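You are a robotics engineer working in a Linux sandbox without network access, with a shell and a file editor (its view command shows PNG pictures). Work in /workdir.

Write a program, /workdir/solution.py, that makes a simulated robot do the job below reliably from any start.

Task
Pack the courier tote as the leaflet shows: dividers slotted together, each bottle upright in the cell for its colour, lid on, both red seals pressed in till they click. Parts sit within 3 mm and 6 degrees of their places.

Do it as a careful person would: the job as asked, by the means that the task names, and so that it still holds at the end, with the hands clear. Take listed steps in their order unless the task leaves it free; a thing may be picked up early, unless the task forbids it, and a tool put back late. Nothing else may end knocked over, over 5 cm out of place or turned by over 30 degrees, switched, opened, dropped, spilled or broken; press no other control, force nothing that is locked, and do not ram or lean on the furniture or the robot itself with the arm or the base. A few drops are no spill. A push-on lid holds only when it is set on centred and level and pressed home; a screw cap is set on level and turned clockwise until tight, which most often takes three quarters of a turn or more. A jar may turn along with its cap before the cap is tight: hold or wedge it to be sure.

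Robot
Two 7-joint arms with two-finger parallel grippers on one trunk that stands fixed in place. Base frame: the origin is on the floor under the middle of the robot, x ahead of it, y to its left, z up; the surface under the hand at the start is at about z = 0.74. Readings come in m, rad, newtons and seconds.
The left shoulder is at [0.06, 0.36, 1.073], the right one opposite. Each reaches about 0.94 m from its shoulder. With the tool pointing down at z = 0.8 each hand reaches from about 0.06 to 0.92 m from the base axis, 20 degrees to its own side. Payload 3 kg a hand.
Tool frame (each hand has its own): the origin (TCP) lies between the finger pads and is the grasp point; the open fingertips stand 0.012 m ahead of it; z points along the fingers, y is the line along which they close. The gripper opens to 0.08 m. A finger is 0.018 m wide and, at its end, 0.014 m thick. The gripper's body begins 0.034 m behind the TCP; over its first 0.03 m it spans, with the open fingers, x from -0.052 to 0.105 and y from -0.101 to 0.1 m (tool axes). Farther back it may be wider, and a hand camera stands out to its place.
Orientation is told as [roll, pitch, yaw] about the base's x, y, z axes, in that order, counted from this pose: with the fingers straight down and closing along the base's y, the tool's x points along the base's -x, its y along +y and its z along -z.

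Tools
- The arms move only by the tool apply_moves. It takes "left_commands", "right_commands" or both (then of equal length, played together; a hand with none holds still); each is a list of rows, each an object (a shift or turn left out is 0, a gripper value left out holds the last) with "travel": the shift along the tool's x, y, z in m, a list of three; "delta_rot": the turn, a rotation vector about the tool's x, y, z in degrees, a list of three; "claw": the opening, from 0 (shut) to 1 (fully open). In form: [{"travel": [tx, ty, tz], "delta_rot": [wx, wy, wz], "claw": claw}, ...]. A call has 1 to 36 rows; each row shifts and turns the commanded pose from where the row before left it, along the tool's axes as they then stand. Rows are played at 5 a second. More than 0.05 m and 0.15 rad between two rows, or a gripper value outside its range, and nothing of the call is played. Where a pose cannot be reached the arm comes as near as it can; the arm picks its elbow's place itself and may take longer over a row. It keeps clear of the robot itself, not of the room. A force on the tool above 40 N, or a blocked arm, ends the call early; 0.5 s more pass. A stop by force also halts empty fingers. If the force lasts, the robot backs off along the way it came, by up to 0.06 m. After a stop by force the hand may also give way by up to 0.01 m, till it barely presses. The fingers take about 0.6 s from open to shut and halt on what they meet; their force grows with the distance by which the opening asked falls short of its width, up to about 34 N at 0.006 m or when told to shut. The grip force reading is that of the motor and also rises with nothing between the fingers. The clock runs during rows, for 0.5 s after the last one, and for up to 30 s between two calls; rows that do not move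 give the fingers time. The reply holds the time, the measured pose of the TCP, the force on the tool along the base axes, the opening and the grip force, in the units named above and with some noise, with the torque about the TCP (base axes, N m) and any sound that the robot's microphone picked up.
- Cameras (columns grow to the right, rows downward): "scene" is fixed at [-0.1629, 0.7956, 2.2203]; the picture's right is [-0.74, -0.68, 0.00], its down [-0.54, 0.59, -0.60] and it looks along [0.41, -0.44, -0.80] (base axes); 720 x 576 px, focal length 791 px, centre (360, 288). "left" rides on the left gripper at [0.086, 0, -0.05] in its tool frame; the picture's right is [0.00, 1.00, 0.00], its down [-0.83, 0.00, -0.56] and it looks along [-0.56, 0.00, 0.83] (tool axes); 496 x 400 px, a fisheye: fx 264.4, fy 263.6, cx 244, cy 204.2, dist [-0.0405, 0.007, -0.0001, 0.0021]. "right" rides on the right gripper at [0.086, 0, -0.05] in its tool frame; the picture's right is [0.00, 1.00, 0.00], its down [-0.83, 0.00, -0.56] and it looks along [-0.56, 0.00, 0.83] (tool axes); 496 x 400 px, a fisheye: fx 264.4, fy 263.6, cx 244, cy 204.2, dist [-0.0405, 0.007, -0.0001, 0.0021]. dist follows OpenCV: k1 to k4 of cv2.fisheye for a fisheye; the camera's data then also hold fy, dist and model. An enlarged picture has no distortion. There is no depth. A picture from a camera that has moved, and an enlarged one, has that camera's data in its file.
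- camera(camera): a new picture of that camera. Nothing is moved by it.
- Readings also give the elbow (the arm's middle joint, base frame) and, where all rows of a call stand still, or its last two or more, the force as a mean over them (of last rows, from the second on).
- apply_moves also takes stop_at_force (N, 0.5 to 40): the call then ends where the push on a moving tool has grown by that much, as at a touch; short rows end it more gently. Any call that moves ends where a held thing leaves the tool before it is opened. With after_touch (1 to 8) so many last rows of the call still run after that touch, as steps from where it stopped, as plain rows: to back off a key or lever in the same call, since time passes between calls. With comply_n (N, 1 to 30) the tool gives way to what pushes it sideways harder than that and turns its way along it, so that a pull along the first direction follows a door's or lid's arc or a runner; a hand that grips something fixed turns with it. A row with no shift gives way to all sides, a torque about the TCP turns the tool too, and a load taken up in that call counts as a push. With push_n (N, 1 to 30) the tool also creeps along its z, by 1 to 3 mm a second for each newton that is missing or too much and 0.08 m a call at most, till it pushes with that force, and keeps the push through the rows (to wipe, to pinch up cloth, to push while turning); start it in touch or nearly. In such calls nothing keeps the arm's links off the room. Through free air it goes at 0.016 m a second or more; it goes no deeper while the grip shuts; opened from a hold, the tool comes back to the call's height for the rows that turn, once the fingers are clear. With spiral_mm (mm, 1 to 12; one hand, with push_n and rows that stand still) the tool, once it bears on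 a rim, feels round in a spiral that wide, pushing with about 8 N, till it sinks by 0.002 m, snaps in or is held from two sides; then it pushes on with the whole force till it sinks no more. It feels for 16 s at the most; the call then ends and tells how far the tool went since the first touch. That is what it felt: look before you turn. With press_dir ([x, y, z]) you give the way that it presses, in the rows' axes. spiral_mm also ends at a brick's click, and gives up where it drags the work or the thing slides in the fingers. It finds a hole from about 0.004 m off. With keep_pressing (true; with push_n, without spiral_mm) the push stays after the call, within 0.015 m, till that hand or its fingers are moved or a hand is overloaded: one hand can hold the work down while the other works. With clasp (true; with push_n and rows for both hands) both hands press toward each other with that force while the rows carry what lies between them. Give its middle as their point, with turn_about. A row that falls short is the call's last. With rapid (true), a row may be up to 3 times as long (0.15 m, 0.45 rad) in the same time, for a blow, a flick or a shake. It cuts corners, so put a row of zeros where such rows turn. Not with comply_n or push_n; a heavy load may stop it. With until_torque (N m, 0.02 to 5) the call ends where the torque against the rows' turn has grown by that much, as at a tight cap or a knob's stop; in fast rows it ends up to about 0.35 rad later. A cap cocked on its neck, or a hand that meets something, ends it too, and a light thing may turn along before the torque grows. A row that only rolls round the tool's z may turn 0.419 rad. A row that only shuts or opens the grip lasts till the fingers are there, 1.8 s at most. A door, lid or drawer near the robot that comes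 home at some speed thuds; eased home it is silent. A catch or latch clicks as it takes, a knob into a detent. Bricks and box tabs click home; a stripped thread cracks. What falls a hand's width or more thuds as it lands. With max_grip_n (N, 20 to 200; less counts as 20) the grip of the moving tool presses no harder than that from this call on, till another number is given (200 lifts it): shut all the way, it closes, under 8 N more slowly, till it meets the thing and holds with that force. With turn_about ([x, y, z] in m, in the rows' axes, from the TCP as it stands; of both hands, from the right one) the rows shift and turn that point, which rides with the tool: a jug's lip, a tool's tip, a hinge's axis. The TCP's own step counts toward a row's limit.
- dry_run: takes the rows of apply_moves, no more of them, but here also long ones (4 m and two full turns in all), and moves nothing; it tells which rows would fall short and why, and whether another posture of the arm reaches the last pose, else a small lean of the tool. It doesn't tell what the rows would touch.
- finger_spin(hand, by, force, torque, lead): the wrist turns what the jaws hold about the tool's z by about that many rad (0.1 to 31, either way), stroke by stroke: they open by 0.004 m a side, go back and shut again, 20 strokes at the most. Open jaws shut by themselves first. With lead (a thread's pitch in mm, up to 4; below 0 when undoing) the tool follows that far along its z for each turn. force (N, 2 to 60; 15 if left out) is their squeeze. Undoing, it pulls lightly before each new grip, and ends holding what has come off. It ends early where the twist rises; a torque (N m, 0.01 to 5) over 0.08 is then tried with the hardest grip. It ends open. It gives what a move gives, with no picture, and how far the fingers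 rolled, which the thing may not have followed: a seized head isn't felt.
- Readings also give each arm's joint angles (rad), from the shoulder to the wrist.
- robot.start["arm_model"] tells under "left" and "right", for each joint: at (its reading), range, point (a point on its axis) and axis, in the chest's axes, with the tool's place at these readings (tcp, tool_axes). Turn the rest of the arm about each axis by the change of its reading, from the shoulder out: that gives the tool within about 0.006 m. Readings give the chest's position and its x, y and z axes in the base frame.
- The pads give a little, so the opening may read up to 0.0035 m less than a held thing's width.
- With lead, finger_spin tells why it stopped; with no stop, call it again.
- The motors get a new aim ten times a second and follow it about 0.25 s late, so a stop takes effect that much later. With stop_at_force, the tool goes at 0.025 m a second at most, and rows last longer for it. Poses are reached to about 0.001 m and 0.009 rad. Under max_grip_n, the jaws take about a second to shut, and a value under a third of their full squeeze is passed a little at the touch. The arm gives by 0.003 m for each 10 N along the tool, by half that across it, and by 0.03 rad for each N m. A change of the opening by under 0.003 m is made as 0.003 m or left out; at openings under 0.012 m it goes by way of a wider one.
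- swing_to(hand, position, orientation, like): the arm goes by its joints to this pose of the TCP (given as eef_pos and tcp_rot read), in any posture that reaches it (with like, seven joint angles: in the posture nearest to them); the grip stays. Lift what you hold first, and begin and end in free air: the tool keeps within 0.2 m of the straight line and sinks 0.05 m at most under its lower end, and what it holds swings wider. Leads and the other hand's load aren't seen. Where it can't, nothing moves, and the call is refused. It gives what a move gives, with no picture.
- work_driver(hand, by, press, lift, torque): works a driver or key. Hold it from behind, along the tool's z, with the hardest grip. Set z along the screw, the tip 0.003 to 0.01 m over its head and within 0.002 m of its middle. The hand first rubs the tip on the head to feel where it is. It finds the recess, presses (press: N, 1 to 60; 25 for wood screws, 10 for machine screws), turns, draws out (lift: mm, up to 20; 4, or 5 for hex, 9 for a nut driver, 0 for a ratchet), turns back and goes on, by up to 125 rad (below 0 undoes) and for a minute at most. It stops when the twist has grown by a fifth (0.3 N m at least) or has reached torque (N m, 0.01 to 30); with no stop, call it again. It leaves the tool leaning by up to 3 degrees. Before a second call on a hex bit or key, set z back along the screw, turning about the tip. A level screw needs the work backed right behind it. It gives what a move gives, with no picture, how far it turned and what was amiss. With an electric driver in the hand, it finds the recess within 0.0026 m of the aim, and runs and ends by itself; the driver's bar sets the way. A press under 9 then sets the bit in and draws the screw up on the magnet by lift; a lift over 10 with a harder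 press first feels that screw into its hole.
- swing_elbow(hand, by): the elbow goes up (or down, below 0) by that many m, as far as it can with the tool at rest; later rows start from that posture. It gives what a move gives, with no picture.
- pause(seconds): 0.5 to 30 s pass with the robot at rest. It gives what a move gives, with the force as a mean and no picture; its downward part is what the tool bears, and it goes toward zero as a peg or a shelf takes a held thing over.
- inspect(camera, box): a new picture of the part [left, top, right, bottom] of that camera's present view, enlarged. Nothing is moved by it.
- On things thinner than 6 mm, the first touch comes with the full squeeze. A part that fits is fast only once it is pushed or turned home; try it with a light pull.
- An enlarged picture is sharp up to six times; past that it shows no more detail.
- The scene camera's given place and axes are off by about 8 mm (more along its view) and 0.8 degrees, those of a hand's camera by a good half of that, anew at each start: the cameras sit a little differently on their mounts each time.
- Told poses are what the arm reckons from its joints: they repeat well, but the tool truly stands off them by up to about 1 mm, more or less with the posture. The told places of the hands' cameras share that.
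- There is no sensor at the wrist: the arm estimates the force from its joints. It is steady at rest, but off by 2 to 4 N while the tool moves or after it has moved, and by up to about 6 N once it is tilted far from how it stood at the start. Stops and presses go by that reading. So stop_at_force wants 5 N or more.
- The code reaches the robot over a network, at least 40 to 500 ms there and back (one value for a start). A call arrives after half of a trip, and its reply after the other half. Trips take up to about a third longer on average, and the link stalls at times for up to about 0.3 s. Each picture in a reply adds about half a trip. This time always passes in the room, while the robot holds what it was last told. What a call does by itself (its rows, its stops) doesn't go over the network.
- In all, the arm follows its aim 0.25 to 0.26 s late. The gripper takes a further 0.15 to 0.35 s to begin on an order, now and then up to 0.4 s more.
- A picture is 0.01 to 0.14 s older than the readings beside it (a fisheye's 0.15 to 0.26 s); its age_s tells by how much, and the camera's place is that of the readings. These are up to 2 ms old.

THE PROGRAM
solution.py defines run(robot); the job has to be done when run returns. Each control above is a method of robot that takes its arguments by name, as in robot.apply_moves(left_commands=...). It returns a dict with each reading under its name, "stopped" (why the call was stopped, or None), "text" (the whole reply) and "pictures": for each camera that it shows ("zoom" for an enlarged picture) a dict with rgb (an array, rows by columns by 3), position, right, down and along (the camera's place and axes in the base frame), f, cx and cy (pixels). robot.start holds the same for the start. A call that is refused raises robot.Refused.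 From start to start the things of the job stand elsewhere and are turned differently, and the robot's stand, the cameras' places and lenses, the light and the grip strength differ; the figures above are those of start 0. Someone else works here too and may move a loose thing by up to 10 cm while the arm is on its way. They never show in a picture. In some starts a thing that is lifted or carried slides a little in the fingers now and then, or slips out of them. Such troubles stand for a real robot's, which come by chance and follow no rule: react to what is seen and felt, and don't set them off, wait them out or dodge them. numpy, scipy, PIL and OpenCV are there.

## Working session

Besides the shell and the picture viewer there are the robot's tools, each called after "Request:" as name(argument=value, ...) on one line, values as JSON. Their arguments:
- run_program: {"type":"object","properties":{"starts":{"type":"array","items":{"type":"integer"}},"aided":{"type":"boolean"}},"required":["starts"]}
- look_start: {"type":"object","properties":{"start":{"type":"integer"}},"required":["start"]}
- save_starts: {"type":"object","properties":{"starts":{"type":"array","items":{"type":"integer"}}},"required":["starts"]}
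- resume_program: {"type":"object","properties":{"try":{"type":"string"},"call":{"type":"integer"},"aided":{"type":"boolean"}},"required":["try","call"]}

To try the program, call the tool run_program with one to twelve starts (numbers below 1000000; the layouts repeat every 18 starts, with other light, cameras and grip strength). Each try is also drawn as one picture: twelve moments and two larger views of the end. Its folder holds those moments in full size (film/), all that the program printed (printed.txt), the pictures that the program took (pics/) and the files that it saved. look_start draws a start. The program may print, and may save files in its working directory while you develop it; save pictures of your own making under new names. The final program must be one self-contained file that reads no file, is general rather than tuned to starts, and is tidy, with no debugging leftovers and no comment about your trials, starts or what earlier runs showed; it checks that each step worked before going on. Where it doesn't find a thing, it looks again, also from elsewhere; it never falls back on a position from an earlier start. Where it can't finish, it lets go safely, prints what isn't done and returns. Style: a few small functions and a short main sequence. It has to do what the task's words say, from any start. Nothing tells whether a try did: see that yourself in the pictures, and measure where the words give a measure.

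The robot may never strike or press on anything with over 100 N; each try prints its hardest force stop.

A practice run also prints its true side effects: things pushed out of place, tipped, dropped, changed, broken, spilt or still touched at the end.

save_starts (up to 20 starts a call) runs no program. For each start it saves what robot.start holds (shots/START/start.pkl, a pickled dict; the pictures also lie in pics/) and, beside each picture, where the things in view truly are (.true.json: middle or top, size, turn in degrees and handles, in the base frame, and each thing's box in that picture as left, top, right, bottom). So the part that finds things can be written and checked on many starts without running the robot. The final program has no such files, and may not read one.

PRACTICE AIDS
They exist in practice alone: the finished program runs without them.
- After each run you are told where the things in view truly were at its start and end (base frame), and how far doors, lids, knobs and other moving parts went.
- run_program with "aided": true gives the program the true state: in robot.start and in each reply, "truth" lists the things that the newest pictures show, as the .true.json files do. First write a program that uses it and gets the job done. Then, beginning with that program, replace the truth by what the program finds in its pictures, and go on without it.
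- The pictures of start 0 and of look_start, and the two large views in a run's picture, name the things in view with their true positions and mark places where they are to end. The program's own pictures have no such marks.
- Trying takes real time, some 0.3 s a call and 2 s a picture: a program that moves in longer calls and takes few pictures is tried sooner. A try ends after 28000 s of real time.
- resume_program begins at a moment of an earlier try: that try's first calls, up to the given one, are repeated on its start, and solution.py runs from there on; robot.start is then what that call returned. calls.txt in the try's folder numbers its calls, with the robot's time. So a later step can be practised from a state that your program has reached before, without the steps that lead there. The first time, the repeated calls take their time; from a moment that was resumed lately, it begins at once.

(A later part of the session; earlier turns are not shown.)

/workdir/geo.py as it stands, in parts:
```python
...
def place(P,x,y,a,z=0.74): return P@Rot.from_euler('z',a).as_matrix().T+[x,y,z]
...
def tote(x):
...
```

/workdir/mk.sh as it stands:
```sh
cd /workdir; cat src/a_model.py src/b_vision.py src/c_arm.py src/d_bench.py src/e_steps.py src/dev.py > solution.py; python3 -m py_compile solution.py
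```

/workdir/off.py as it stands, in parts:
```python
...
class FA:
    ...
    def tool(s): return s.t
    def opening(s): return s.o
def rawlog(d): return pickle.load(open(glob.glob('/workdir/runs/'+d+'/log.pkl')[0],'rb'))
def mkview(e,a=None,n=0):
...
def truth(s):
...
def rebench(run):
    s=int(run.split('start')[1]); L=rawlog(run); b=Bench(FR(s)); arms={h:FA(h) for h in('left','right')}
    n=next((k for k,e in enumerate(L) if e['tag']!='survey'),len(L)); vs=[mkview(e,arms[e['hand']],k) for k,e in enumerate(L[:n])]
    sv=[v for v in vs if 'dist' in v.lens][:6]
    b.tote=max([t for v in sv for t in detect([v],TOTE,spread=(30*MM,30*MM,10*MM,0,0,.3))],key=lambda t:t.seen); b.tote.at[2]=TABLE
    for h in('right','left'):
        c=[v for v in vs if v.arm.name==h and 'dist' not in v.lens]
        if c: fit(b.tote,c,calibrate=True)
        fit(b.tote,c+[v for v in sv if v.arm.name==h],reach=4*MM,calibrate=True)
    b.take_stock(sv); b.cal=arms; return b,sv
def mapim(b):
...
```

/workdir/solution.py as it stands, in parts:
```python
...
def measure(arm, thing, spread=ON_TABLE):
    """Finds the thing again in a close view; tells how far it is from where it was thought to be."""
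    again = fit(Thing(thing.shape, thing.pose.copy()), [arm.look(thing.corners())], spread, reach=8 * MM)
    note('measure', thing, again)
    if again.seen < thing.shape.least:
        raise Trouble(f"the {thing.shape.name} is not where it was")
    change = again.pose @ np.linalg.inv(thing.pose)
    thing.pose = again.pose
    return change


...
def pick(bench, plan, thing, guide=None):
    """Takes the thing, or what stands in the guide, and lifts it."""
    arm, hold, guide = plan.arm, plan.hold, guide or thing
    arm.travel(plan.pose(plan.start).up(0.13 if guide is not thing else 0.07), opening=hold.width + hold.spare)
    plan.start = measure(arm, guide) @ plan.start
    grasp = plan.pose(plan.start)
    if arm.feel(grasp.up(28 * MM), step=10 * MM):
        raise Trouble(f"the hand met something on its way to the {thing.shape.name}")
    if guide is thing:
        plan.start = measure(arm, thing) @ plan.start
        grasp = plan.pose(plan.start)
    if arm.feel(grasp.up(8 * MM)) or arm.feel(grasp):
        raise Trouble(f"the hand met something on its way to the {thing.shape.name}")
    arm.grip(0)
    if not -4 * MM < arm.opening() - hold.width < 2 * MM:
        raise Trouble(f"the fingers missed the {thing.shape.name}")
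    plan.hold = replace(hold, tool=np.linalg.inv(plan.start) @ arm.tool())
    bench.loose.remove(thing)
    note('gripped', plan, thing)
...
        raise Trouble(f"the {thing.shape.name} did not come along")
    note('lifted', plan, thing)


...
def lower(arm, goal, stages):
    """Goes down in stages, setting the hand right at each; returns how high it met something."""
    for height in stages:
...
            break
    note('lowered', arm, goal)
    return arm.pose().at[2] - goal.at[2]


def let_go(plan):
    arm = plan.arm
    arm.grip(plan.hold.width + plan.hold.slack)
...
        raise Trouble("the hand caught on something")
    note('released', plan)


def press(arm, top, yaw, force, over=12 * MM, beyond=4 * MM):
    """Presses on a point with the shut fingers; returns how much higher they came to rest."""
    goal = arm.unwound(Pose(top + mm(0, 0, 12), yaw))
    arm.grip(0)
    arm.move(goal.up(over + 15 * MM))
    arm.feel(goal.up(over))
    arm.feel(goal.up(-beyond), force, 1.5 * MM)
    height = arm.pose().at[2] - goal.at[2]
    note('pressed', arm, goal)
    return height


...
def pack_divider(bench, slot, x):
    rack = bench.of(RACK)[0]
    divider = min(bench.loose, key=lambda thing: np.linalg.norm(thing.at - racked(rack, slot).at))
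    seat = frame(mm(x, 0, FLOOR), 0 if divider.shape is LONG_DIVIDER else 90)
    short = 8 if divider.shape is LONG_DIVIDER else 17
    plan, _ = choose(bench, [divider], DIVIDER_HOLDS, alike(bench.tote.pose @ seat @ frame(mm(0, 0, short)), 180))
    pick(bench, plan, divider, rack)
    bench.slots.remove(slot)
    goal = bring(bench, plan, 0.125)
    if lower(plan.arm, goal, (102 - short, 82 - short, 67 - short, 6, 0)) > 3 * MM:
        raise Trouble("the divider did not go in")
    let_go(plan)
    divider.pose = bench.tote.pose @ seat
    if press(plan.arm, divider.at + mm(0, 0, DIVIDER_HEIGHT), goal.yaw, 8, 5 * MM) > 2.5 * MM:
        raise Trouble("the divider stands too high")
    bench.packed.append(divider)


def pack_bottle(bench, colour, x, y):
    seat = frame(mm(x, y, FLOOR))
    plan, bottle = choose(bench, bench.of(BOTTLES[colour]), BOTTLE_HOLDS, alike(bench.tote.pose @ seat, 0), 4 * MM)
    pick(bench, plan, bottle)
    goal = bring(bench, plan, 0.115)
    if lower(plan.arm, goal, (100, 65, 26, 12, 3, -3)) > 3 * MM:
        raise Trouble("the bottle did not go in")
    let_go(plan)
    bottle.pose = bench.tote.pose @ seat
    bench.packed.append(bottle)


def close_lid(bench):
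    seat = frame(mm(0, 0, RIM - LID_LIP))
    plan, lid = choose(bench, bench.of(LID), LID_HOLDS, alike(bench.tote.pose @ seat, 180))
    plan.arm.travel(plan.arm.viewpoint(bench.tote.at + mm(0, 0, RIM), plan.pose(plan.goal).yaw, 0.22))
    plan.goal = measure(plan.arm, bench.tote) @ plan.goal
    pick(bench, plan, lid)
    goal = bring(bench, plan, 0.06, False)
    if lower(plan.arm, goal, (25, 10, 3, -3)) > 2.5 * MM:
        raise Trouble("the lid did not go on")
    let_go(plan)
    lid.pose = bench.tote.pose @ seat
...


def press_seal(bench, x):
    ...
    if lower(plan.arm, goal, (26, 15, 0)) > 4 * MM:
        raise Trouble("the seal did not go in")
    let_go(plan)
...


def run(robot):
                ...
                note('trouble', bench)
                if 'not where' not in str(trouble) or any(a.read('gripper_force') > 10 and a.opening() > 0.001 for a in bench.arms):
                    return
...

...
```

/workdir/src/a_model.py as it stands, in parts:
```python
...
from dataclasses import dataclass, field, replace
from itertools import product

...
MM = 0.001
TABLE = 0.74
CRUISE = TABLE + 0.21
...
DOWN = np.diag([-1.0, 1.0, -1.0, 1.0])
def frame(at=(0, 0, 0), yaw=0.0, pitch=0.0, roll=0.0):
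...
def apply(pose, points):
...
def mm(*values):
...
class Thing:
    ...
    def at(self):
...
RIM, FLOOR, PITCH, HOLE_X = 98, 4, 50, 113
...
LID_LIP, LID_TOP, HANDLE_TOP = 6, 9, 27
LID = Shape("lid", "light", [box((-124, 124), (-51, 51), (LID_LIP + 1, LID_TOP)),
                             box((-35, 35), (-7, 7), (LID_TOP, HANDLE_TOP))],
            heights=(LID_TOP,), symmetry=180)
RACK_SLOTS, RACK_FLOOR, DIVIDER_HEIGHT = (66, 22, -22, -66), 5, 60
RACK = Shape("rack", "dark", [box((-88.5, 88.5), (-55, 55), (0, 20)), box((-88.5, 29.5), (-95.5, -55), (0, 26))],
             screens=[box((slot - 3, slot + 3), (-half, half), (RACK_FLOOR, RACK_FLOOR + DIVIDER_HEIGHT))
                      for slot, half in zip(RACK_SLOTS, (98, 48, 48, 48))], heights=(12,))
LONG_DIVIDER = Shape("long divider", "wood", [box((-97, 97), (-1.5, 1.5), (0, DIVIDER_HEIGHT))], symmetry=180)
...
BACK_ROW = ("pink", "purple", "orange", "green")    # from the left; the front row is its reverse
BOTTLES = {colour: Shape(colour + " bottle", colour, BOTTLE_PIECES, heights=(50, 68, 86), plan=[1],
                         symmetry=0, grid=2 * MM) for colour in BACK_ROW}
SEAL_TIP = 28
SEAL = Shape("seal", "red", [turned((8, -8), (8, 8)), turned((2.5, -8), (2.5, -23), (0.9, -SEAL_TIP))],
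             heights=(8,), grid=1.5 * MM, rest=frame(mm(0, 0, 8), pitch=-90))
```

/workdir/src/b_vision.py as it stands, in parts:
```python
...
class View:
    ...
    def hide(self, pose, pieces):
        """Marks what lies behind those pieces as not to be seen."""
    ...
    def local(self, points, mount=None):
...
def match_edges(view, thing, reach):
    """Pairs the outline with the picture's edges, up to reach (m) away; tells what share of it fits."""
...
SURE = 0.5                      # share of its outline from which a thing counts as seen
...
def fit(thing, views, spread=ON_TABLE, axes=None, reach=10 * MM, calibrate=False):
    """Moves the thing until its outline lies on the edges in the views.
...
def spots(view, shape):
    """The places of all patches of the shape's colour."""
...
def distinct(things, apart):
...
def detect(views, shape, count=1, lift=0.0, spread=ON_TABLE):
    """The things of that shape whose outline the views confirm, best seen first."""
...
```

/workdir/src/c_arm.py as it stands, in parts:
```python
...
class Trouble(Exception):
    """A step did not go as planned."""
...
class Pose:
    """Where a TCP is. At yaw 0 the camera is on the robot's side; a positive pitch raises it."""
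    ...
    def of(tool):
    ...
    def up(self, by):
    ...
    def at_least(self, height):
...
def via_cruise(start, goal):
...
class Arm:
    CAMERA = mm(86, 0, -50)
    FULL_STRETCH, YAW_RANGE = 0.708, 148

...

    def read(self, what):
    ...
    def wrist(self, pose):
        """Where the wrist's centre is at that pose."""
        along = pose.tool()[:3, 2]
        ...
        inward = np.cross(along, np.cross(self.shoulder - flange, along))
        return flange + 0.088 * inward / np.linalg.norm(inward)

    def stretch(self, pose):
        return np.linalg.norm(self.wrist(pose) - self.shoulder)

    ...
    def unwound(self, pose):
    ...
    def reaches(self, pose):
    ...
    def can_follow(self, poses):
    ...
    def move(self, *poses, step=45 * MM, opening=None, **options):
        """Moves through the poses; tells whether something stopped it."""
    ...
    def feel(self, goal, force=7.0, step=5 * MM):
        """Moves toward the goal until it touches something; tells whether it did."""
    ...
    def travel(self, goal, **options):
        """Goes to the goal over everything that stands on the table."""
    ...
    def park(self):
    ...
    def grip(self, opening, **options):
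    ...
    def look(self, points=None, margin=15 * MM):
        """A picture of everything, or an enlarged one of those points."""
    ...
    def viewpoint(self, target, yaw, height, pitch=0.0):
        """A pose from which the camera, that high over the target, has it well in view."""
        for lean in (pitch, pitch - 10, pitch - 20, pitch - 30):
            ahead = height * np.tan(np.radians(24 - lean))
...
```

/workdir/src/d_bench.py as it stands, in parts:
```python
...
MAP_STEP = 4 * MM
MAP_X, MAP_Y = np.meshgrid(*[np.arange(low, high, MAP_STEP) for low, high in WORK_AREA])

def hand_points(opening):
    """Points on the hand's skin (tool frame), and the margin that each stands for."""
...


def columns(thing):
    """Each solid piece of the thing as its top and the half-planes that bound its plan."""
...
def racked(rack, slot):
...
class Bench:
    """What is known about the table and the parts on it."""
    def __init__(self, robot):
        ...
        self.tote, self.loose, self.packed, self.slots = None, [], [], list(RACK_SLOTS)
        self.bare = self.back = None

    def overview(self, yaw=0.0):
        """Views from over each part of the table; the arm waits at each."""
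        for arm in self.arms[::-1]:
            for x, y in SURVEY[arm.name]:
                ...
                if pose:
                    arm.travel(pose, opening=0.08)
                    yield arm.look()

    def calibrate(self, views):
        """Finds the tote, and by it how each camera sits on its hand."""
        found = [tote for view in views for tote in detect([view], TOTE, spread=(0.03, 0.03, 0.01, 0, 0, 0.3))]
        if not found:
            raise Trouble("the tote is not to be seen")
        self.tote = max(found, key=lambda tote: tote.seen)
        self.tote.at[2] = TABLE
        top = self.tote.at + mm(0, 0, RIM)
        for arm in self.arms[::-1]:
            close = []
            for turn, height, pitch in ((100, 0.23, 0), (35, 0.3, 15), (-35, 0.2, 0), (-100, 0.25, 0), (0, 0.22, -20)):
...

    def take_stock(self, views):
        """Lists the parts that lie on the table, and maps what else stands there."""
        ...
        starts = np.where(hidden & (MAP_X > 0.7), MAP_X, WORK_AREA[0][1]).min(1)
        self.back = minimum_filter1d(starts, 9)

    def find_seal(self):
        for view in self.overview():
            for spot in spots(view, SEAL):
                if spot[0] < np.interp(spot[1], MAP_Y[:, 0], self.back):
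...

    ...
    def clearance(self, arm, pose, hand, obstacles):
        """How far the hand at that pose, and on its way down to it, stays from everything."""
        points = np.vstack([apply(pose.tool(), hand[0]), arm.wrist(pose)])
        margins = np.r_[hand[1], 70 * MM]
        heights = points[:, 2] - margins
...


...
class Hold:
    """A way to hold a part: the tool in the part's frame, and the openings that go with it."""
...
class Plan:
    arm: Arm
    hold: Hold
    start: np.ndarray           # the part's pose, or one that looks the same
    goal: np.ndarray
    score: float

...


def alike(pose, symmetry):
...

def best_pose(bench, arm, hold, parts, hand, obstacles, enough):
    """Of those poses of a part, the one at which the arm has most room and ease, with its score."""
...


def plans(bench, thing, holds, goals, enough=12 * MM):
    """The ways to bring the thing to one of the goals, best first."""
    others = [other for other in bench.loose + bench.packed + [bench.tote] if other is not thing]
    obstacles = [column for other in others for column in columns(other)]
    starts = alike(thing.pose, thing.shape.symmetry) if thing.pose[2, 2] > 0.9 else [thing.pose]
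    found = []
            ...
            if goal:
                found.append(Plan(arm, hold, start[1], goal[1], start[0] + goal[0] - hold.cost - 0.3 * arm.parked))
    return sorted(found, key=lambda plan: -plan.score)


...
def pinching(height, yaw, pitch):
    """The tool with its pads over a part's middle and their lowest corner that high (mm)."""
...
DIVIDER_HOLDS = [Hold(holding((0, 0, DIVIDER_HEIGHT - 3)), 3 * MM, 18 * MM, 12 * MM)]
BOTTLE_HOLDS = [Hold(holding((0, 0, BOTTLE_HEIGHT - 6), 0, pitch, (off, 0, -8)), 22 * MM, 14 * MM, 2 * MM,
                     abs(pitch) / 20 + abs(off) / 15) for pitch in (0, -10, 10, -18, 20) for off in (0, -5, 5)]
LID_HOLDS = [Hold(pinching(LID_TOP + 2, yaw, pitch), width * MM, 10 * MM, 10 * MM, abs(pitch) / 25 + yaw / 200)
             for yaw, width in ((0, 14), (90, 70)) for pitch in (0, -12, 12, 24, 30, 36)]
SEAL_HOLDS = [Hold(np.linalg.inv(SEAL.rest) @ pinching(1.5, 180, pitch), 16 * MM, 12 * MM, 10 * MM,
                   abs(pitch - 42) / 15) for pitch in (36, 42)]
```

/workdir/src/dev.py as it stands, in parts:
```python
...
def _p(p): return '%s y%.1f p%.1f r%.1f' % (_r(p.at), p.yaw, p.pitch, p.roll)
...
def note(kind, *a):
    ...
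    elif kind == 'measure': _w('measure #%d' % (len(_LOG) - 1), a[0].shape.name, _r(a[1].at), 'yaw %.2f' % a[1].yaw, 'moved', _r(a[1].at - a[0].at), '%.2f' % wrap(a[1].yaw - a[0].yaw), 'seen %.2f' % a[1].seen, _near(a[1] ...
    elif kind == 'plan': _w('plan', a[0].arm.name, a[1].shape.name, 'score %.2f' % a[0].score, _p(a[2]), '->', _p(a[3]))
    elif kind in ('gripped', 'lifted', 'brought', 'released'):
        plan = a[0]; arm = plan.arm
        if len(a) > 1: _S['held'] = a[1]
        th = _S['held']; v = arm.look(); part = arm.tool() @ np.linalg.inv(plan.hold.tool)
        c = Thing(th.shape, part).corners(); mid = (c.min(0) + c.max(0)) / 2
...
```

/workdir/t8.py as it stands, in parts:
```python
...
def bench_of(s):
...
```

View /workdir/v/a.png

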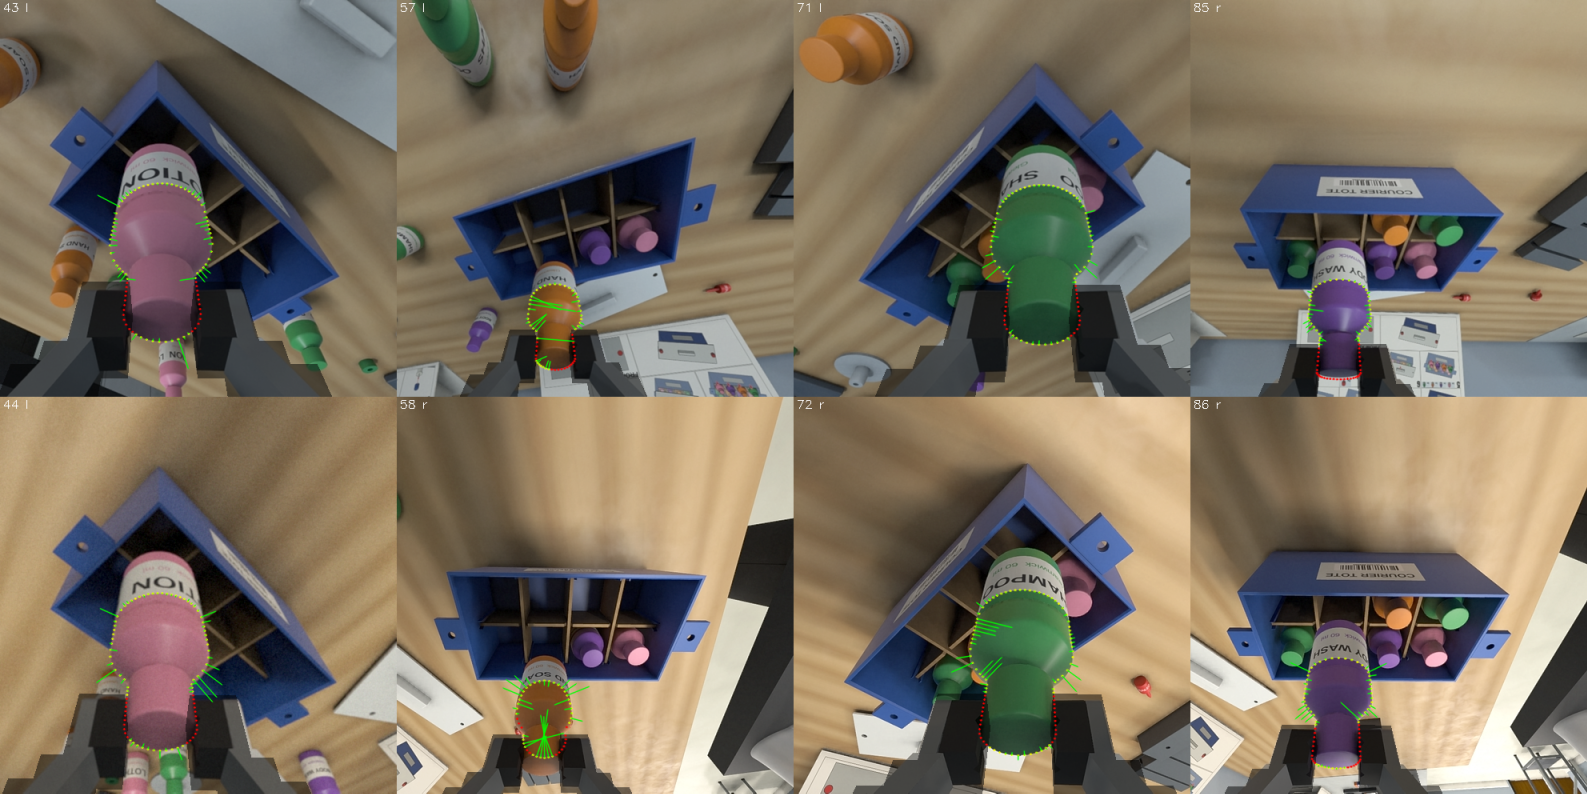

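```bash
cd /workdir; python3 - <<'E'
s=open('src/c_arm.py').read()
a=s.index('        for lean in (pitch'); 
s=s[:a]+'''        for lean in sorted(range(-40, 41, 5), key=lambda lean: abs(lean - pitch)):
            ahead = height * np.tan(np.radians(24 - lean))
            camera = apply(frame(target, yaw), [-ahead, 0, height])
            pose = self.unwound(Pose(camera - apply(frame(yaw=yaw, pitch=lean) @ DOWN, self.CAMERA), yaw, lean))
            if self.reaches(pose) and self.stretch(pose) < 0.69:
                return pose
        return None

'''
open('src/c_arm.py','w').write(s)

s=open('src/d_bench.py').read()
s=s.replace('''                    arm.travel(pose, opening=0.08)
                    yield arm.look()
''','''                    arm.travel(pose, opening=0.08)
                    views.append(arm.look())
                    zooms += [arm.look([spot], 35 * MM) for spot in self.red_spots(views[-1], spotted)]
        return views, zooms

    @staticmethod
    def red_spots(view, spotted):
        """The view's red patches, each only as long as it hasn't been enlarged from two sides."""
        for spot in spots(view, SEAL):
            if np.linalg.norm(view.local(spot)) < 0.6 and sum(np.linalg.norm(spot - s) < 0.03 for s in spotted) < 2:
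                spotted.append(spot)
                yield spot
''').replace('''        """Views from over each part of the table; the arm waits at each."""
''','''        """Views from over each part of the table, and enlarged ones of whatever might be a seal."""
        views, zooms, spotted = [], [], []
''')
s=s.replace("def take_stock(self, views):","def take_stock(self, views, zooms):")
s=s.replace('''        self.back = minimum_filter1d(starts, 9)
''','''        self.back = minimum_filter1d(starts, 9)
        self.room = cv2.distanceTransform(known, cv2.DIST_L2, 3) * MAP_STEP
        seals = distinct([seal for zoom in zooms for seal in detect([zoom], SEAL)], 0.03)
        self.loose += [seal for seal in seals if seal.at[0] < np.interp(seal.at[1], MAP_Y[:, 0], self.back)][:2]
''').replace("self.bare = self.back = None","self.bare = self.back = self.room = None")
a=s.index('    def find_seal'); b=s.index('    def of(')
s=s[:a]+'''    def free_places(self):
        """Places on the table with nothing around them, the roomiest first."""
        x, y, room = (grid[::12, ::12].ravel() for grid in (MAP_X, MAP_Y, self.room))
        for thing in self.loose + [self.tote]:
            for _, sides in columns(thing):
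                room = np.minimum(room, (np.c_[x, y] @ sides[:, :2].T + sides[:, 2]).max(1))
        rating = np.minimum(room, 0.15) - 0.25 * np.hypot(x - 0.55, y)
        return [np.array([x[k], y[k], TABLE]) for k in np.argsort(-rating) if room[k] > 0.06 and x[k] > 0.38]

'''+s[b:]
s=s.replace('''    arm: Arm
    hold: Hold
''','''    arm: Arm
    thing: Thing
    hold: Hold
''').replace("Plan(arm, hold, start[1]","Plan(arm, thing, hold, start[1]")
s+='''SEAL_LIFTS = [Hold(np.linalg.inv(SEAL.rest) @ pinching(1.5, yaw + skew, pitch), 16 * MM, 14 * MM, 10 * MM,
                   abs(pitch) / 30 + abs(skew) / 20)
              for yaw in (0, 180) for skew in (0, -20, 20) for pitch in (0, -15, 15, 30)]

'''
s=s.replace("(36, 42)]\n\n","(36, 42)]\n")
open('src/d_bench.py','w').write(s)
s=open('off.py').read()
s=s.replace("b.take_stock(sv)","b.take_stock(sv,[v for v in vs if 'dist' not in v.lens and v.n<sv[-1].n+1+NZ(vs,sv)])").replace("and 'dist' not in v.lens]\n        if c","and 'dist' not in v.lens and v.n>sv[-1].n+NZ(vs,sv)]\n        if c")
s+='''
def NZ(vs,sv): return sum(np.allclose(v.tool,sv[-1].tool) for v in vs if v.n>sv[-1].n)
'''
open('off.py','w').write(s)
s=open('src/dev.py').read()
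s=s.replace("a[0].arm.name, a[1].shape.name, 'score %.2f' % a[0].score, _p(a[2]), '->', _p(a[3])","a[0].arm.name, a[0].thing.shape.name, 'score %.2f' % a[0].score, _p(a[1]), '->', _p(a[2])")
s=s.replace("""        if len(a) > 1: _S['held'] = a[1]
        th = _S['held']; v""","""        th = plan.thing; v""")
open('src/dev.py','w').write(s)
E
cat > src/e_steps.py <<'E'
# ------------------------------------------------------------------ picking and placing

def measure(thing, views):
    """Finds the thing again in close views; returns the motion from where it was thought to be."""
    again = fit(Thing(thing.shape, thing.pose.copy()), views, reach=8 * MM)
    note('measure', thing, again)
    if min(match_edges(view, again, 1.5 * MM)[1] for view in views) < SURE:
        raise Trouble(f"the {thing.shape.name} is not where it was")
    change = again.pose @ np.linalg.inv(thing.pose)
    thing.pose = again.pose
    return change


def examine(arm, thing, like):
    """A close view of the whole thing, with the hand held much like that."""
    corners = thing.corners()
    top = np.r_[thing.at[:2], corners[:, 2].max()]
    height = max(0.15 + 0.3 * np.ptp(corners, axis=0).max(), CRUISE - 0.02 - top[2])
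    pose = arm.viewpoint(top, like.yaw, height, like.pitch)
    if pose is None:
        raise Trouble(f"the {arm.name} camera can't get to the {thing.shape.name}")
    arm.travel(pose)
    return arm.look(corners)


def choose(bench, things, holds, goals, enough=12 * MM):
    """The best plan for any of those things that its arm can follow."""
    options = [plan for thing in things for plan in plans(bench, thing, holds, goals, enough)]
    for plan in sorted(options, key=lambda plan: -plan.score)[:8]:
        start, goal = plan.pose(plan.start), plan.pose(plan.goal)
        note('plan', plan, start, goal)
        if plan.arm.can_follow(via_cruise(plan.arm.pose(), start) + via_cruise(start, goal)):
            return plan
    return None


def arrange(bench, things, holds, goals, enough=12 * MM, lifts=None):
    """A plan for one of the things; if there is none, one of them is first set down at a better place."""
    if not things:
        raise Trouble("the part is not to be seen")
    plan = choose(bench, things, holds, goals, enough)
    if plan is None:
        thing = things[0]
        places = (frame(at, yaw) @ thing.shape.rest for at in bench.free_places()[:12]
                  for yaw in range(0, 360 if thing.shape.symmetry else 1, 45))
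        good = list(islice((place for place in places if any(
            plan.score > 3 for plan in plans(bench, replace(thing, pose=place), holds, goals, enough))), 5))
        aside = choose(bench, [thing], lifts or holds, [pose for place in good for pose in standing(thing, place)])
        if aside:
            pick(bench, aside)
            set_down(bench, aside)
            plan = choose(bench, [thing], holds, goals, enough)
    if plan is None:
        raise Trouble(f"no hand can bring the {things[0].shape.name} to its place")
    return plan


def pick(bench, plan, guide=None):
    """Takes the planned thing, which may be found by a guide that it stands in, and lifts it."""
    arm, hold, thing = plan.arm, plan.hold, plan.thing
    views = [examine(arm, guide or thing, plan.pose(plan.start))]
    plan.start = measure(guide or thing, views) @ plan.start
    arm.move(plan.pose(plan.start).up(0.07), opening=hold.width + hold.spare)
    blocked = arm.feel(plan.pose(plan.start).up(28 * MM), step=10 * MM)
    if not blocked and not guide:
        plan.start = measure(thing, views + [arm.look(thing.corners())]) @ plan.start
    grasp = plan.pose(plan.start)
    if blocked or arm.feel(grasp.up(8 * MM)) or arm.feel(grasp):
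        raise Trouble(f"the hand met something on its way to the {thing.shape.name}")
    arm.grip(0)
    if not -4 * MM < arm.opening() - hold.width < 2 * MM:
        raise Trouble(f"the fingers missed the {thing.shape.name}")
    plan.hold = replace(hold, tool=np.linalg.inv(plan.start) @ arm.tool())
    bench.loose.remove(thing)
    note('gripped', plan)
    if arm.feel(arm.pose().up(18 * MM), force=15) or arm.move(grasp.at_least(CRUISE)):
        raise Trouble(f"the {thing.shape.name} did not come along")
    note('lifted', plan)


def bring(plan, height, tote=None):
    """Carries what is held over its place, and looks at the tote again if one is given."""
    arm = plan.arm
    arm.travel(plan.pose(plan.goal).up(height))
    if tote:
        view = arm.look(tote.corners())
        view.hide(arm.tool() @ np.linalg.inv(plan.hold.tool), plan.thing.shape.pieces)
        plan.goal = measure(tote, [view]) @ plan.goal
    note('brought', plan)


def lower(plan, stages):
    """Goes down in stages, setting the hand right at each; returns how high it met something."""
    arm, goal = plan.arm, plan.pose(plan.goal)
    for height in stages:
        if arm.feel(goal.up(height * MM), step=(5 if height > 2 else 1.5) * MM):
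            break
    note('lowered', arm, goal)
    return arm.pose().at[2] - goal.at[2]


def let_go(plan):
    arm = plan.arm
    arm.grip(plan.hold.width + plan.hold.slack)
    if arm.feel(arm.pose().up(22 * MM)):
        raise Trouble("the hand caught on something")
    note('released', plan)


def set_down(bench, plan):
    bring(plan, 0.03)
    lower(plan, (4, 0))
    let_go(plan)
    plan.thing.pose = plan.goal
    bench.loose.append(plan.thing)


def press(arm, top, force, over, beyond, like):
    """Presses on a point with the shut fingers; returns how much higher they came to rest."""
    goal = arm.unwound(Pose(top + mm(0, 0, 12), like.yaw))
    arm.grip(0)
    arm.move(goal.up(over + 15 * MM))
    arm.feel(goal.up(over))
    arm.feel(goal.up(-beyond), force, 1.5 * MM)
    note('pressed', arm, goal)
    return arm.pose().at[2] - goal.at[2]


# ------------------------------------------------------------------ the job

def pack_divider(bench, slot, x):
    rack = bench.of(RACK)[0]
    divider = min(bench.loose, key=lambda thing: np.linalg.norm(thing.at - racked(rack, slot).at))
    divider.pose = racked(rack, slot).pose
    seat = frame(mm(x, 0, FLOOR), 0 if divider.shape is LONG_DIVIDER else 90)
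    short = 8 if divider.shape is LONG_DIVIDER else 17
    plan = arrange(bench, [divider], DIVIDER_HOLDS, alike(bench.tote.pose @ seat @ frame(mm(0, 0, short)), 180))
    pick(bench, plan, rack)
    bench.slots.remove(slot)
    bring(plan, 0.125, bench.tote)
    if lower(plan, (102 - short, 82 - short, 67 - short, 6, 0)) > 3 * MM:
        raise Trouble("the divider did not go in")
    let_go(plan)
    divider.pose = bench.tote.pose @ seat
    if press(plan.arm, divider.at + mm(0, 0, DIVIDER_HEIGHT), 8, 5 * MM, 4 * MM, plan.pose(plan.goal)) > 2.5 * MM:
        raise Trouble("the divider stands too high")
    bench.packed.append(divider)


def pack_bottle(bench, colour, x, y):
    seat = frame(mm(x, y, FLOOR))
    plan = arrange(bench, bench.of(BOTTLES[colour]), BOTTLE_HOLDS, alike(bench.tote.pose @ seat, 0), 4 * MM)
    pick(bench, plan)
    bring(plan, 0.115, bench.tote)
    if lower(plan, (100, 65, 26, 12, 3, -3)) > 3 * MM:
        raise Trouble("the bottle did not go in")
    let_go(plan)
    plan.thing.pose = bench.tote.pose @ seat
    bench.packed.append(plan.thing)


def close_lid(bench):
    seat = frame(mm(0, 0, RIM - LID_LIP))
    plan = arrange(bench, bench.of(LID), LID_HOLDS, alike(bench.tote.pose @ seat, 180))
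    plan.goal = measure(bench.tote, [examine(plan.arm, bench.tote, plan.pose(plan.goal))]) @ plan.goal
    pick(bench, plan)
    bring(plan, 0.05)
    if lower(plan, (25, 10, 3, -3)) > 2.5 * MM:
        raise Trouble("the lid did not go on")
    let_go(plan)
    plan.thing.pose = bench.tote.pose @ seat
    bench.packed.append(plan.thing)


def press_seal(bench, x):
    lid = next(thing for thing in bench.packed if thing.shape is LID)
    hole = frame(mm(x, 0, LID_TOP))
    goals = alike(lid.pose @ hole @ frame(mm(0, 0, SEAL_TIP - 12)), 0)
    plan = arrange(bench, bench.of(SEAL), SEAL_HOLDS, goals, 6 * MM, SEAL_LIFTS)
    like = Pose(lid.at, plan.pose(plan.goal).yaw)
    plan.goal = measure(lid, [examine(plan.arm, lid, like)]) @ plan.goal
    pick(bench, plan)
    bring(plan, 0.04)
    if lower(plan, (26, 15, 0)) > 4 * MM:
        raise Trouble("the seal did not go in")
    let_go(plan)
    plan.arm.move(plan.arm.pose().up(0.03))
    press(plan.arm, (lid.pose @ hole)[:3, 3] + mm(0, 0, 16), 30, 14 * MM, 10 * MM, like)
    plan.arm.move(plan.arm.pose().up(0.04))
    note('released', plan)


def run(robot):
    bench = Bench(robot)
    views, zooms = bench.overview()
    bench.calibrate(views)
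    bench.take_stock(views, zooms)
    note('stock', [(t.shape.name, np.round(t.at[:2], 3).tolist(), round(float(t.seen), 2)) for t in bench.loose])
    if np.sin(np.radians(bench.tote.yaw)) < 0:
        bench.tote.pose = bench.tote.pose @ frame(yaw=180)
    steps = [(pack_divider, slot, x) for slot, x in zip(RACK_SLOTS, (0, -PITCH, 0, PITCH))]
    steps += [(pack_bottle, colour, row * (1.5 - k) * PITCH, -row * PITCH / 2)
              for row, order in ((1, range(4)), (-1, range(3, -1, -1))) for k in order for colour in [BACK_ROW[k]]]
    steps += [(close_lid,), (press_seal, HOLE_X), (press_seal, -HOLE_X)]
    for step, *arguments in steps:
        for attempt in range(3):
            try:
                note('step', step.__name__, arguments)
                step(bench, *arguments)
                break
            except Trouble as trouble:
                print(step.__name__, arguments, trouble)
                note('NOTE', trouble)
                note('trouble', bench)
                if 'not where' not in str(trouble) or any(a.read('gripper_force') > 10 and a.opening() > 0.001 for a in bench.arms):
                    return
                bench.take_stock(*bench.overview())
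    for arm in bench.arms:
        arm.park()
    print('done')
E
python3 - <<'E'
s=open('/workdir/src/d_bench.py').read()
s=s.replace('''def best_pose(''','''def standing(thing, pose):
    """The poses in which the thing would rest just as in that one."""
    return alike(pose, thing.shape.symmetry) if pose[2, 2] > 0.9 else [pose]


def best_pose(''').replace("starts = alike(thing.pose, thing.shape.symmetry) if thing.pose[2, 2] > 0.9 else [thing.pose]","starts = standing(thing, thing.pose)")
s=s.replace("if other is not thing]","if other.pose is not thing.pose]")
s=s.replace("if other.pose is not thing.pose]","if other is not thing]")
open('/workdir/src/d_bench.py','w').write(s)
E
sed -i 's/from itertools import product/from itertools import islice, product/' src/a_model.py; sh mk.sh
cat > t15.py <<'E'
from t8 import *
exec(open('src/e_steps.py').read())
note=lambda *a:None
for s in map(int,sys.argv[1:]):
    b=bench_of(s); T=truth(s); lid=b.of(LID)[0]; b.back[np.abs(MAP_Y[:,0]-lid.at[1])<0.21]=lid.corners()[:,0].max()+0.012
    d=[t for t in T if t['name']=='long divider'][0]; rack=Thing(RACK,frame(np.r_[d['centre'][:2],TABLE],d['yaw']+90)@frame(mm(-66,0,0)))
    b.loose=[lid,rack]; seat=b.tote.pose@frame(mm(0,0,92))
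    P=lambda ps:'none' if not ps else '%s %.1f y%d p%d->y%d p%d'%(ps[0].arm.name[0],ps[0].score,ps[0].pose(ps[0].start).yaw,ps[0].pose(ps[0].start).pitch,ps[0].pose(ps[0].goal).yaw,ps[0].pose(ps[0].goal).pitch)
    o='%d lid %s'%(s,P(plans(b,lid,LID_HOLDS,alike(seat,180))))
    b.loose=[rack]; lid.pose=seat; b.packed=[lid]
    for t in T:
        if t['name']=='red seal':
            seal=Thing(SEAL,frame(np.r_[t['centre'][:2],TABLE],t['yaw']+YO)@frame(mm(-10,0,0))@SEAL.rest) if (YO:=180) is not None else 0
            o+=' | seal '+' / '.join(P(plans(b,seal,SEAL_HOLDS,alike(seat@frame(mm(x,0,LID_TOP+SEAL_TIP-12)),0),6*MM)) for x in(113,-113))
            o+=' lift '+P(plans(b,seal,SEAL_LIFTS,[frame((.5,-.25,TABLE),y)@SEAL.rest for y in range(0,360,90)]))[:5]
    print(o,flush=True)
E
python3 t15.py 0 1 2 3 4 5 6 7 8 9 10 11 12 13 14 15 16 17
```

```text
0 lid l 3.9 y0 p0->y-146 p0 | seal none / none lift none | seal none / none lift l 4.1
1 lid r 3.1 y180 p12->y13 p12 | seal l 4.0 y-188 p42->y-76 p-47 / l 3.9 y-188 p42->y-17 p-47 lift l 4.1 | seal none / none lift l 2.5
2 lid l 1.8 y-164 p23->y-181 p24 | seal none / none lift l 3.0 | seal none / none lift none
3 lid none | seal r 3.8 y130 p42->y95 p-47 / r 3.8 y130 p42->y19 p-47 lift l 3.9 | seal none / none lift r 2.3
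4 lid r 2.0 y183 p24->y158 p23 | seal none / none lift l 3.4 | seal none / none lift r 4.1
5 lid l 3.2 y-183 p12->y-102 p12 | seal l 4.1 y24 p42->y-117 p-47 / l 4.1 y24 p42->y-117 p-47 lift l 2.8 | seal l 4.2 y65 p42->y-117 p-47 / l 4.2 y65 p42->y-117 p-47 lift l 4.0
6 lid l 2.5 y0 p-11->y1 p-11 | seal none / none lift l 4.0 | seal none / none lift l 4.0
7 lid none | seal none / none lift l 4.1 | seal l 4.3 y-140 p42->y-11 p-47 / l 4.4 y-140 p42->y-116 p-47 lift r 4.4
8 lid r 2.9 y16 p-11->y72 p-11 | seal l 4.4 y-119 p42->y-122 p-48 / l 4.4 y-119 p42->y-122 p-48 lift r 4.4 | seal l 3.3 y6 p36->y-107 p-53 / l 3.3 y6 p36->y-107 p-53 lift r 3.8
9 lid l 3.1 y-179 p12->y0 p12 | seal none / none lift none | seal none / none lift l 1.9
10 lid l 3.2 y-172 p11->y-114 p12 | seal none / none lift l 4.1 | seal none / none lift l 2.8
11 lid r 3.4 y0 p-11->y60 p-12 | seal none / none lift l 4.1 | seal none / none lift r 4.4
12 lid l 2.7 y-181 p12->y-3 p12 | seal l 4.4 y-113 p42->y-17 p-47 / l 4.4 y-113 p42->y-108 p-47 lift r 4.4 | seal r 4.1 y186 p42->y86 p-47 / l 4.1 y-174 p42->y-108 p-47 lift l 4.1
13 lid l 2.5 y-173 p11->y1 p12 | seal l 3.5 y-151 p42->y-14 p-47 / l 3.5 y-151 p42->y-104 p-47 lift none | seal l 3.3 y-158 p42->y-14 p-47 / l 3.3 y-158 p42->y-104 p-47 lift l 4.1
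14 lid l 1.5 y-186 p23->y-186 p23 | seal none / none lift l 3.2 | seal none / none lift none
15 lid none | seal none / none lift r 4.4 | seal none / none lift r 4.3
16 lid l 3.1 y-180 p12->y-7 p11 | seal none / none lift l 3.8 | seal none / none lift none
17 lid l 1.6 y-177 p29->y-93 p30 | seal none / none lift r 4.4 | seal none / none lift l 3.9
```

```bash
cd /workdir; cat > t16.py <<'E'
from off import *
for run in ('009_start9','009_start5','009_start2','009_start8'):
    L=rawlog(run); v=mkview(L[-3]); print([(t.at.round(3),round(t.yaw),round(t.seen,2)) for t in detect([v],SEAL)],[(t['centre'],t['yaw']) for t in truth(int(run.split('t')[-1])) if t['name']=='red seal'])
E
python3 t16.py; cat > t17.py <<'E'
from t8 import *
def why(b,arm,pose,hand,things):
    o={t.shape.name:b.clearance(arm,pose,hand,list(columns(t))) for t in things}; base=b.clearance(arm,pose,hand,[])
    k=min(o,key=o.get); return 'back %.0f'%(1000*base) if base<=o[k] else '%s %.0f'%(k,1000*o[k])
if __name__=='__main__':
 for s in (3,7,15):
    b=bench_of(s); lid=b.of(LID)[0]; b.back[np.abs(MAP_Y[:,0]-lid.at[1])<0.21]=lid.corners()[:,0].max()+0.012
    print(s,b.tote.at,lid.at)
    for h in LID_HOLDS[6:]:
        for arm in b.arms[:1]:
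            for part in alike(lid.pose,180):
                p=arm.unwound(Pose.of(part@h.tool)); print('   y%d p%d str %.3f/%.3f %s'%(p.yaw,round(p.pitch),arm.stretch(p),arm.stretch(p.at_least(CRUISE)),why(b,arm,p,hand_points(.08),[b.tote])),end='')
        print()
E
python3 t17.py
```

```text
[(array([0.521, 0.103, 0.748]), 37, np.float64(0.91))] [([0.529, 0.109, 0.748], -143.0), ([0.781, 0.27, 0.748], 63.0)]
[(array([0.526, 0.335, 0.748]), -156, np.float64(0.97))] [([0.516, 0.331, 0.748], 24.0), ([0.517, 0.474, 0.748], 65.0)]
[(array([0.885, 0.331, 0.748]), -93, np.float64(0.65))] [([0.87, 0.481, 0.748], 29.0), ([0.886, 0.323, 0.748], 88.0)]
[(array([0.663, 0.127, 0.748]), -175, np.float64(0.92))] [([0.559, 0.14, 0.748], -119.0), ([0.652, 0.124, 0.748], 6.0)]
3 [0.694 0.049 0.74 ] [0.857 0.034 0.74 ]
   y0 p0 str 0.780/0.778 tote -4   y-180 p0 str 0.780/0.778 back -12
   y0 p-12 str 0.745/0.737 tote -4   y-180 p-12 str 0.820/0.821 back -33
   y0 p12 str 0.820/0.821 tote 7   y-180 p12 str 0.745/0.737 back 15
   y0 p24 str 0.864/0.865 back 17   y-180 p24 str 0.717/0.702 tote 19
   y0 p30 str 0.886/0.887 back 11   y-180 p30 str 0.706/0.687 tote -26
   y0 p36 str 0.908/0.908 back -1   y-180 p36 str 0.698/0.674 tote -37
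7 [0.628 0.002 0.74 ] [0.755 0.02  0.74 ]
   y0 p0 str 0.694/0.691 tote -4   y-180 p0 str 0.694/0.691 back -12
   y0 p-12 str 0.660/0.651 tote -4   y-180 p-12 str 0.732/0.733 back -33
   y0 p12 str 0.732/0.733 tote -2   y-179 p12 str 0.660/0.651 tote 0
   y0 p24 str 0.775/0.776 back 17   y-180 p24 str 0.634/0.617 tote -4
   y0 p30 str 0.796/0.797 back 11   y-179 p30 str 0.624/0.602 tote -4
   y0 p36 str 0.818/0.818 back -1   y-180 p36 str 0.616/0.589 tote -66
15 [0.63  0.055 0.74 ] [0.753 0.107 0.74 ]
   y0 p0 str 0.658/0.655 tote -3   y-179 p0 str 0.658/0.655 back -10
   y1 p-12 str 0.623/0.614 tote -4   y-179 p-12 str 0.698/0.699 back -31
   y0 p12 str 0.698/0.699 tote -4   y-179 p12 str 0.623/0.614 tote -3
   y0 p24 str 0.742/0.744 tote 16   y-179 p24 str 0.596/0.578 tote -4
   y0 p30 str 0.764/0.765 back 13   y-179 p30 str 0.587/0.563 tote -71
   y0 p36 str 0.787/0.787 back 1   y-179 p36 str 0.580/0.550 tote -60
```

```bash
cd /workdir; python3 - <<'E'
s=open('src/c_arm.py').read()
s=s.replace('''        """Where the wrist's centre is at that pose."""''','''        """The wrist's centre at that pose, the two ends of its housing and a point of the forearm."""''')
s=s.replace('''        return flange + 0.088 * inward / np.linalg.norm(inward)
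''','''        inward /= np.linalg.norm(inward)
        centre, across = flange + 0.088 * inward, 0.075 * np.cross(along, inward)
        return np.array([centre, centre + across, centre - across, centre + 0.12 * (self.shoulder - centre)])
''').replace("self.wrist(pose) - self.shoulder","self.wrist(pose)[0] - self.shoulder").replace("0.708, 148","0.714, 148")
open('src/c_arm.py','w').write(s)
s=open('src/d_bench.py').read()
s=s.replace("margins = np.r_[hand[1], 70 * MM]","margins = np.r_[hand[1], [57 * MM] * 4]")
s=s.replace("def hand_points(opening):","@lru_cache\ndef hand_points(opening):")
s=s.replace("for pitch in (0, -12, 12, 24, 30, 36)]","for pitch in (-12, -6, 0, 4, 8, 12, 18, 23, 27, 32)]")
a=s.index('SEAL_LIFTS =')
s=s[:a]+'''SEAL_LIFTS = [Hold(np.linalg.inv(SEAL.rest) @ frame(mm(middle, 0, 0)) @ pinching(1.5, yaw + skew, pitch),
                   width * MM, 12 * MM, 10 * MM, abs(pitch) / 30 + abs(skew) / 30 + middle / 10)
              for yaws, middle, width, skews in (((0, 180), 0, 16, (0, -15, 15)), ((0, 180), 0, 22, (-30, 30, -45, 45)),
                                                 ((90, 270), 10, 36, (0, -15, 15)))
              for yaw in yaws for skew in skews for pitch in (-18, -9, 0, 15, 30, 42)]

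'''
open('src/d_bench.py','w').write(s)
s=open('src/e_steps.py').read()
s=s.replace("enough))), 5))","enough))), 12))").replace("if not -4 * MM < arm.opening() - hold.width < 2 * MM:","if not 0.6 * hold.width - MM < arm.opening() < hold.width + 4 * MM:")
open('src/e_steps.py','w').write(s)
E
sed -i 's/^from itertools/from functools import lru_cache\nfrom itertools/' src/a_model.py; sed -i "s/for x in(113,-113))/for x in(113,))/; s/\[:5\]$//" t15.py; sh mk.sh; (python3 t15.py 0 1 2 3 4 5 6 7 8 > a.txt & python3 t15.py 9 10 11 12 13 14 15 16 17 > b.txt; wait); cat a.txt b.txt | sed 's/->[^ ]* p[-0-9]*//g'
```

```text
0 lid l 3.9 y0 p0 | seal none lift l 2.9 y0 p0 | seal none lift l 4.1 y-46 p0
1 lid r 3.1 y180 p12 | seal l 4.0 y-188 p42 lift l 4.1 y-8 p0 | seal none lift l 3.1 y5 p-9
2 lid l 2.0 y-164 p18 | seal none lift l 3.0 y28 p-18 | seal none lift l 2.1 y-2 p-18
3 lid l 1.3 y-180 p27 | seal r 3.8 y130 p42 lift l 4.0 y-49 p-9 | seal none lift l 3.2 y-15 p0
4 lid r 2.0 y183 p23 | seal none lift l 3.7 y-40 p-9 | seal none lift r 4.1 y185 p0
5 lid l 3.2 y-183 p12 | seal l 4.1 y24 p42 lift l 3.1 y-141 p-17 | seal l 4.2 y65 p42 lift l 4.0 y-114 p0
6 lid l 2.5 y0 p-11 | seal none lift l 4.1 y-56 p-9 | seal none lift l 4.0 y-128 p0
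7 lid l 2.3 y-180 p8 | seal none lift l 4.1 y-46 p0 | seal l 4.3 y-140 p42 lift r 4.4 y40 p0
8 lid r 2.9 y16 p-11 | seal none lift r 4.4 y61 p0 | seal l 3.3 y6 p36 lift r 3.8 y6 p-9
9 lid l 3.1 y-179 p12 | seal none lift r 2.1 y202 p42 | seal none lift l 3.2 y-27 p0
10 lid l 3.2 y-172 p11 | seal none lift l 4.1 y-3 p0 | seal none lift l 3.0 y-90 p-8
11 lid r 3.4 y0 p-5 | seal none lift l 4.1 y-108 p0 | seal none lift r 4.4 y90 p0
12 lid l 2.7 y-181 p12 | seal l 4.4 y-113 p42 lift r 4.4 y66 p0 | seal r 4.1 y186 p42 lift l 4.1 y6 p0
13 lid l 2.9 y-173 p7 | seal l 3.5 y-151 p42 lift l 2.2 y-2 p-18 | seal l 3.3 y-158 p42 lift l 4.1 y22 p0
14 lid l 1.5 y-186 p23 | seal none lift l 3.2 y-132 p15 | seal none lift l 2.8 y-5 p-18
15 lid none | seal none lift r 4.4 y145 p0 | seal none lift r 4.3 y3 p0
16 lid l 3.1 y-180 p12 | seal none lift l 3.7 y-5 p0 | seal none lift none
17 lid l 1.7 y-177 p27 | seal none lift r 4.4 y86 p0 | seal none lift l 4.1 y-45 p-9
```

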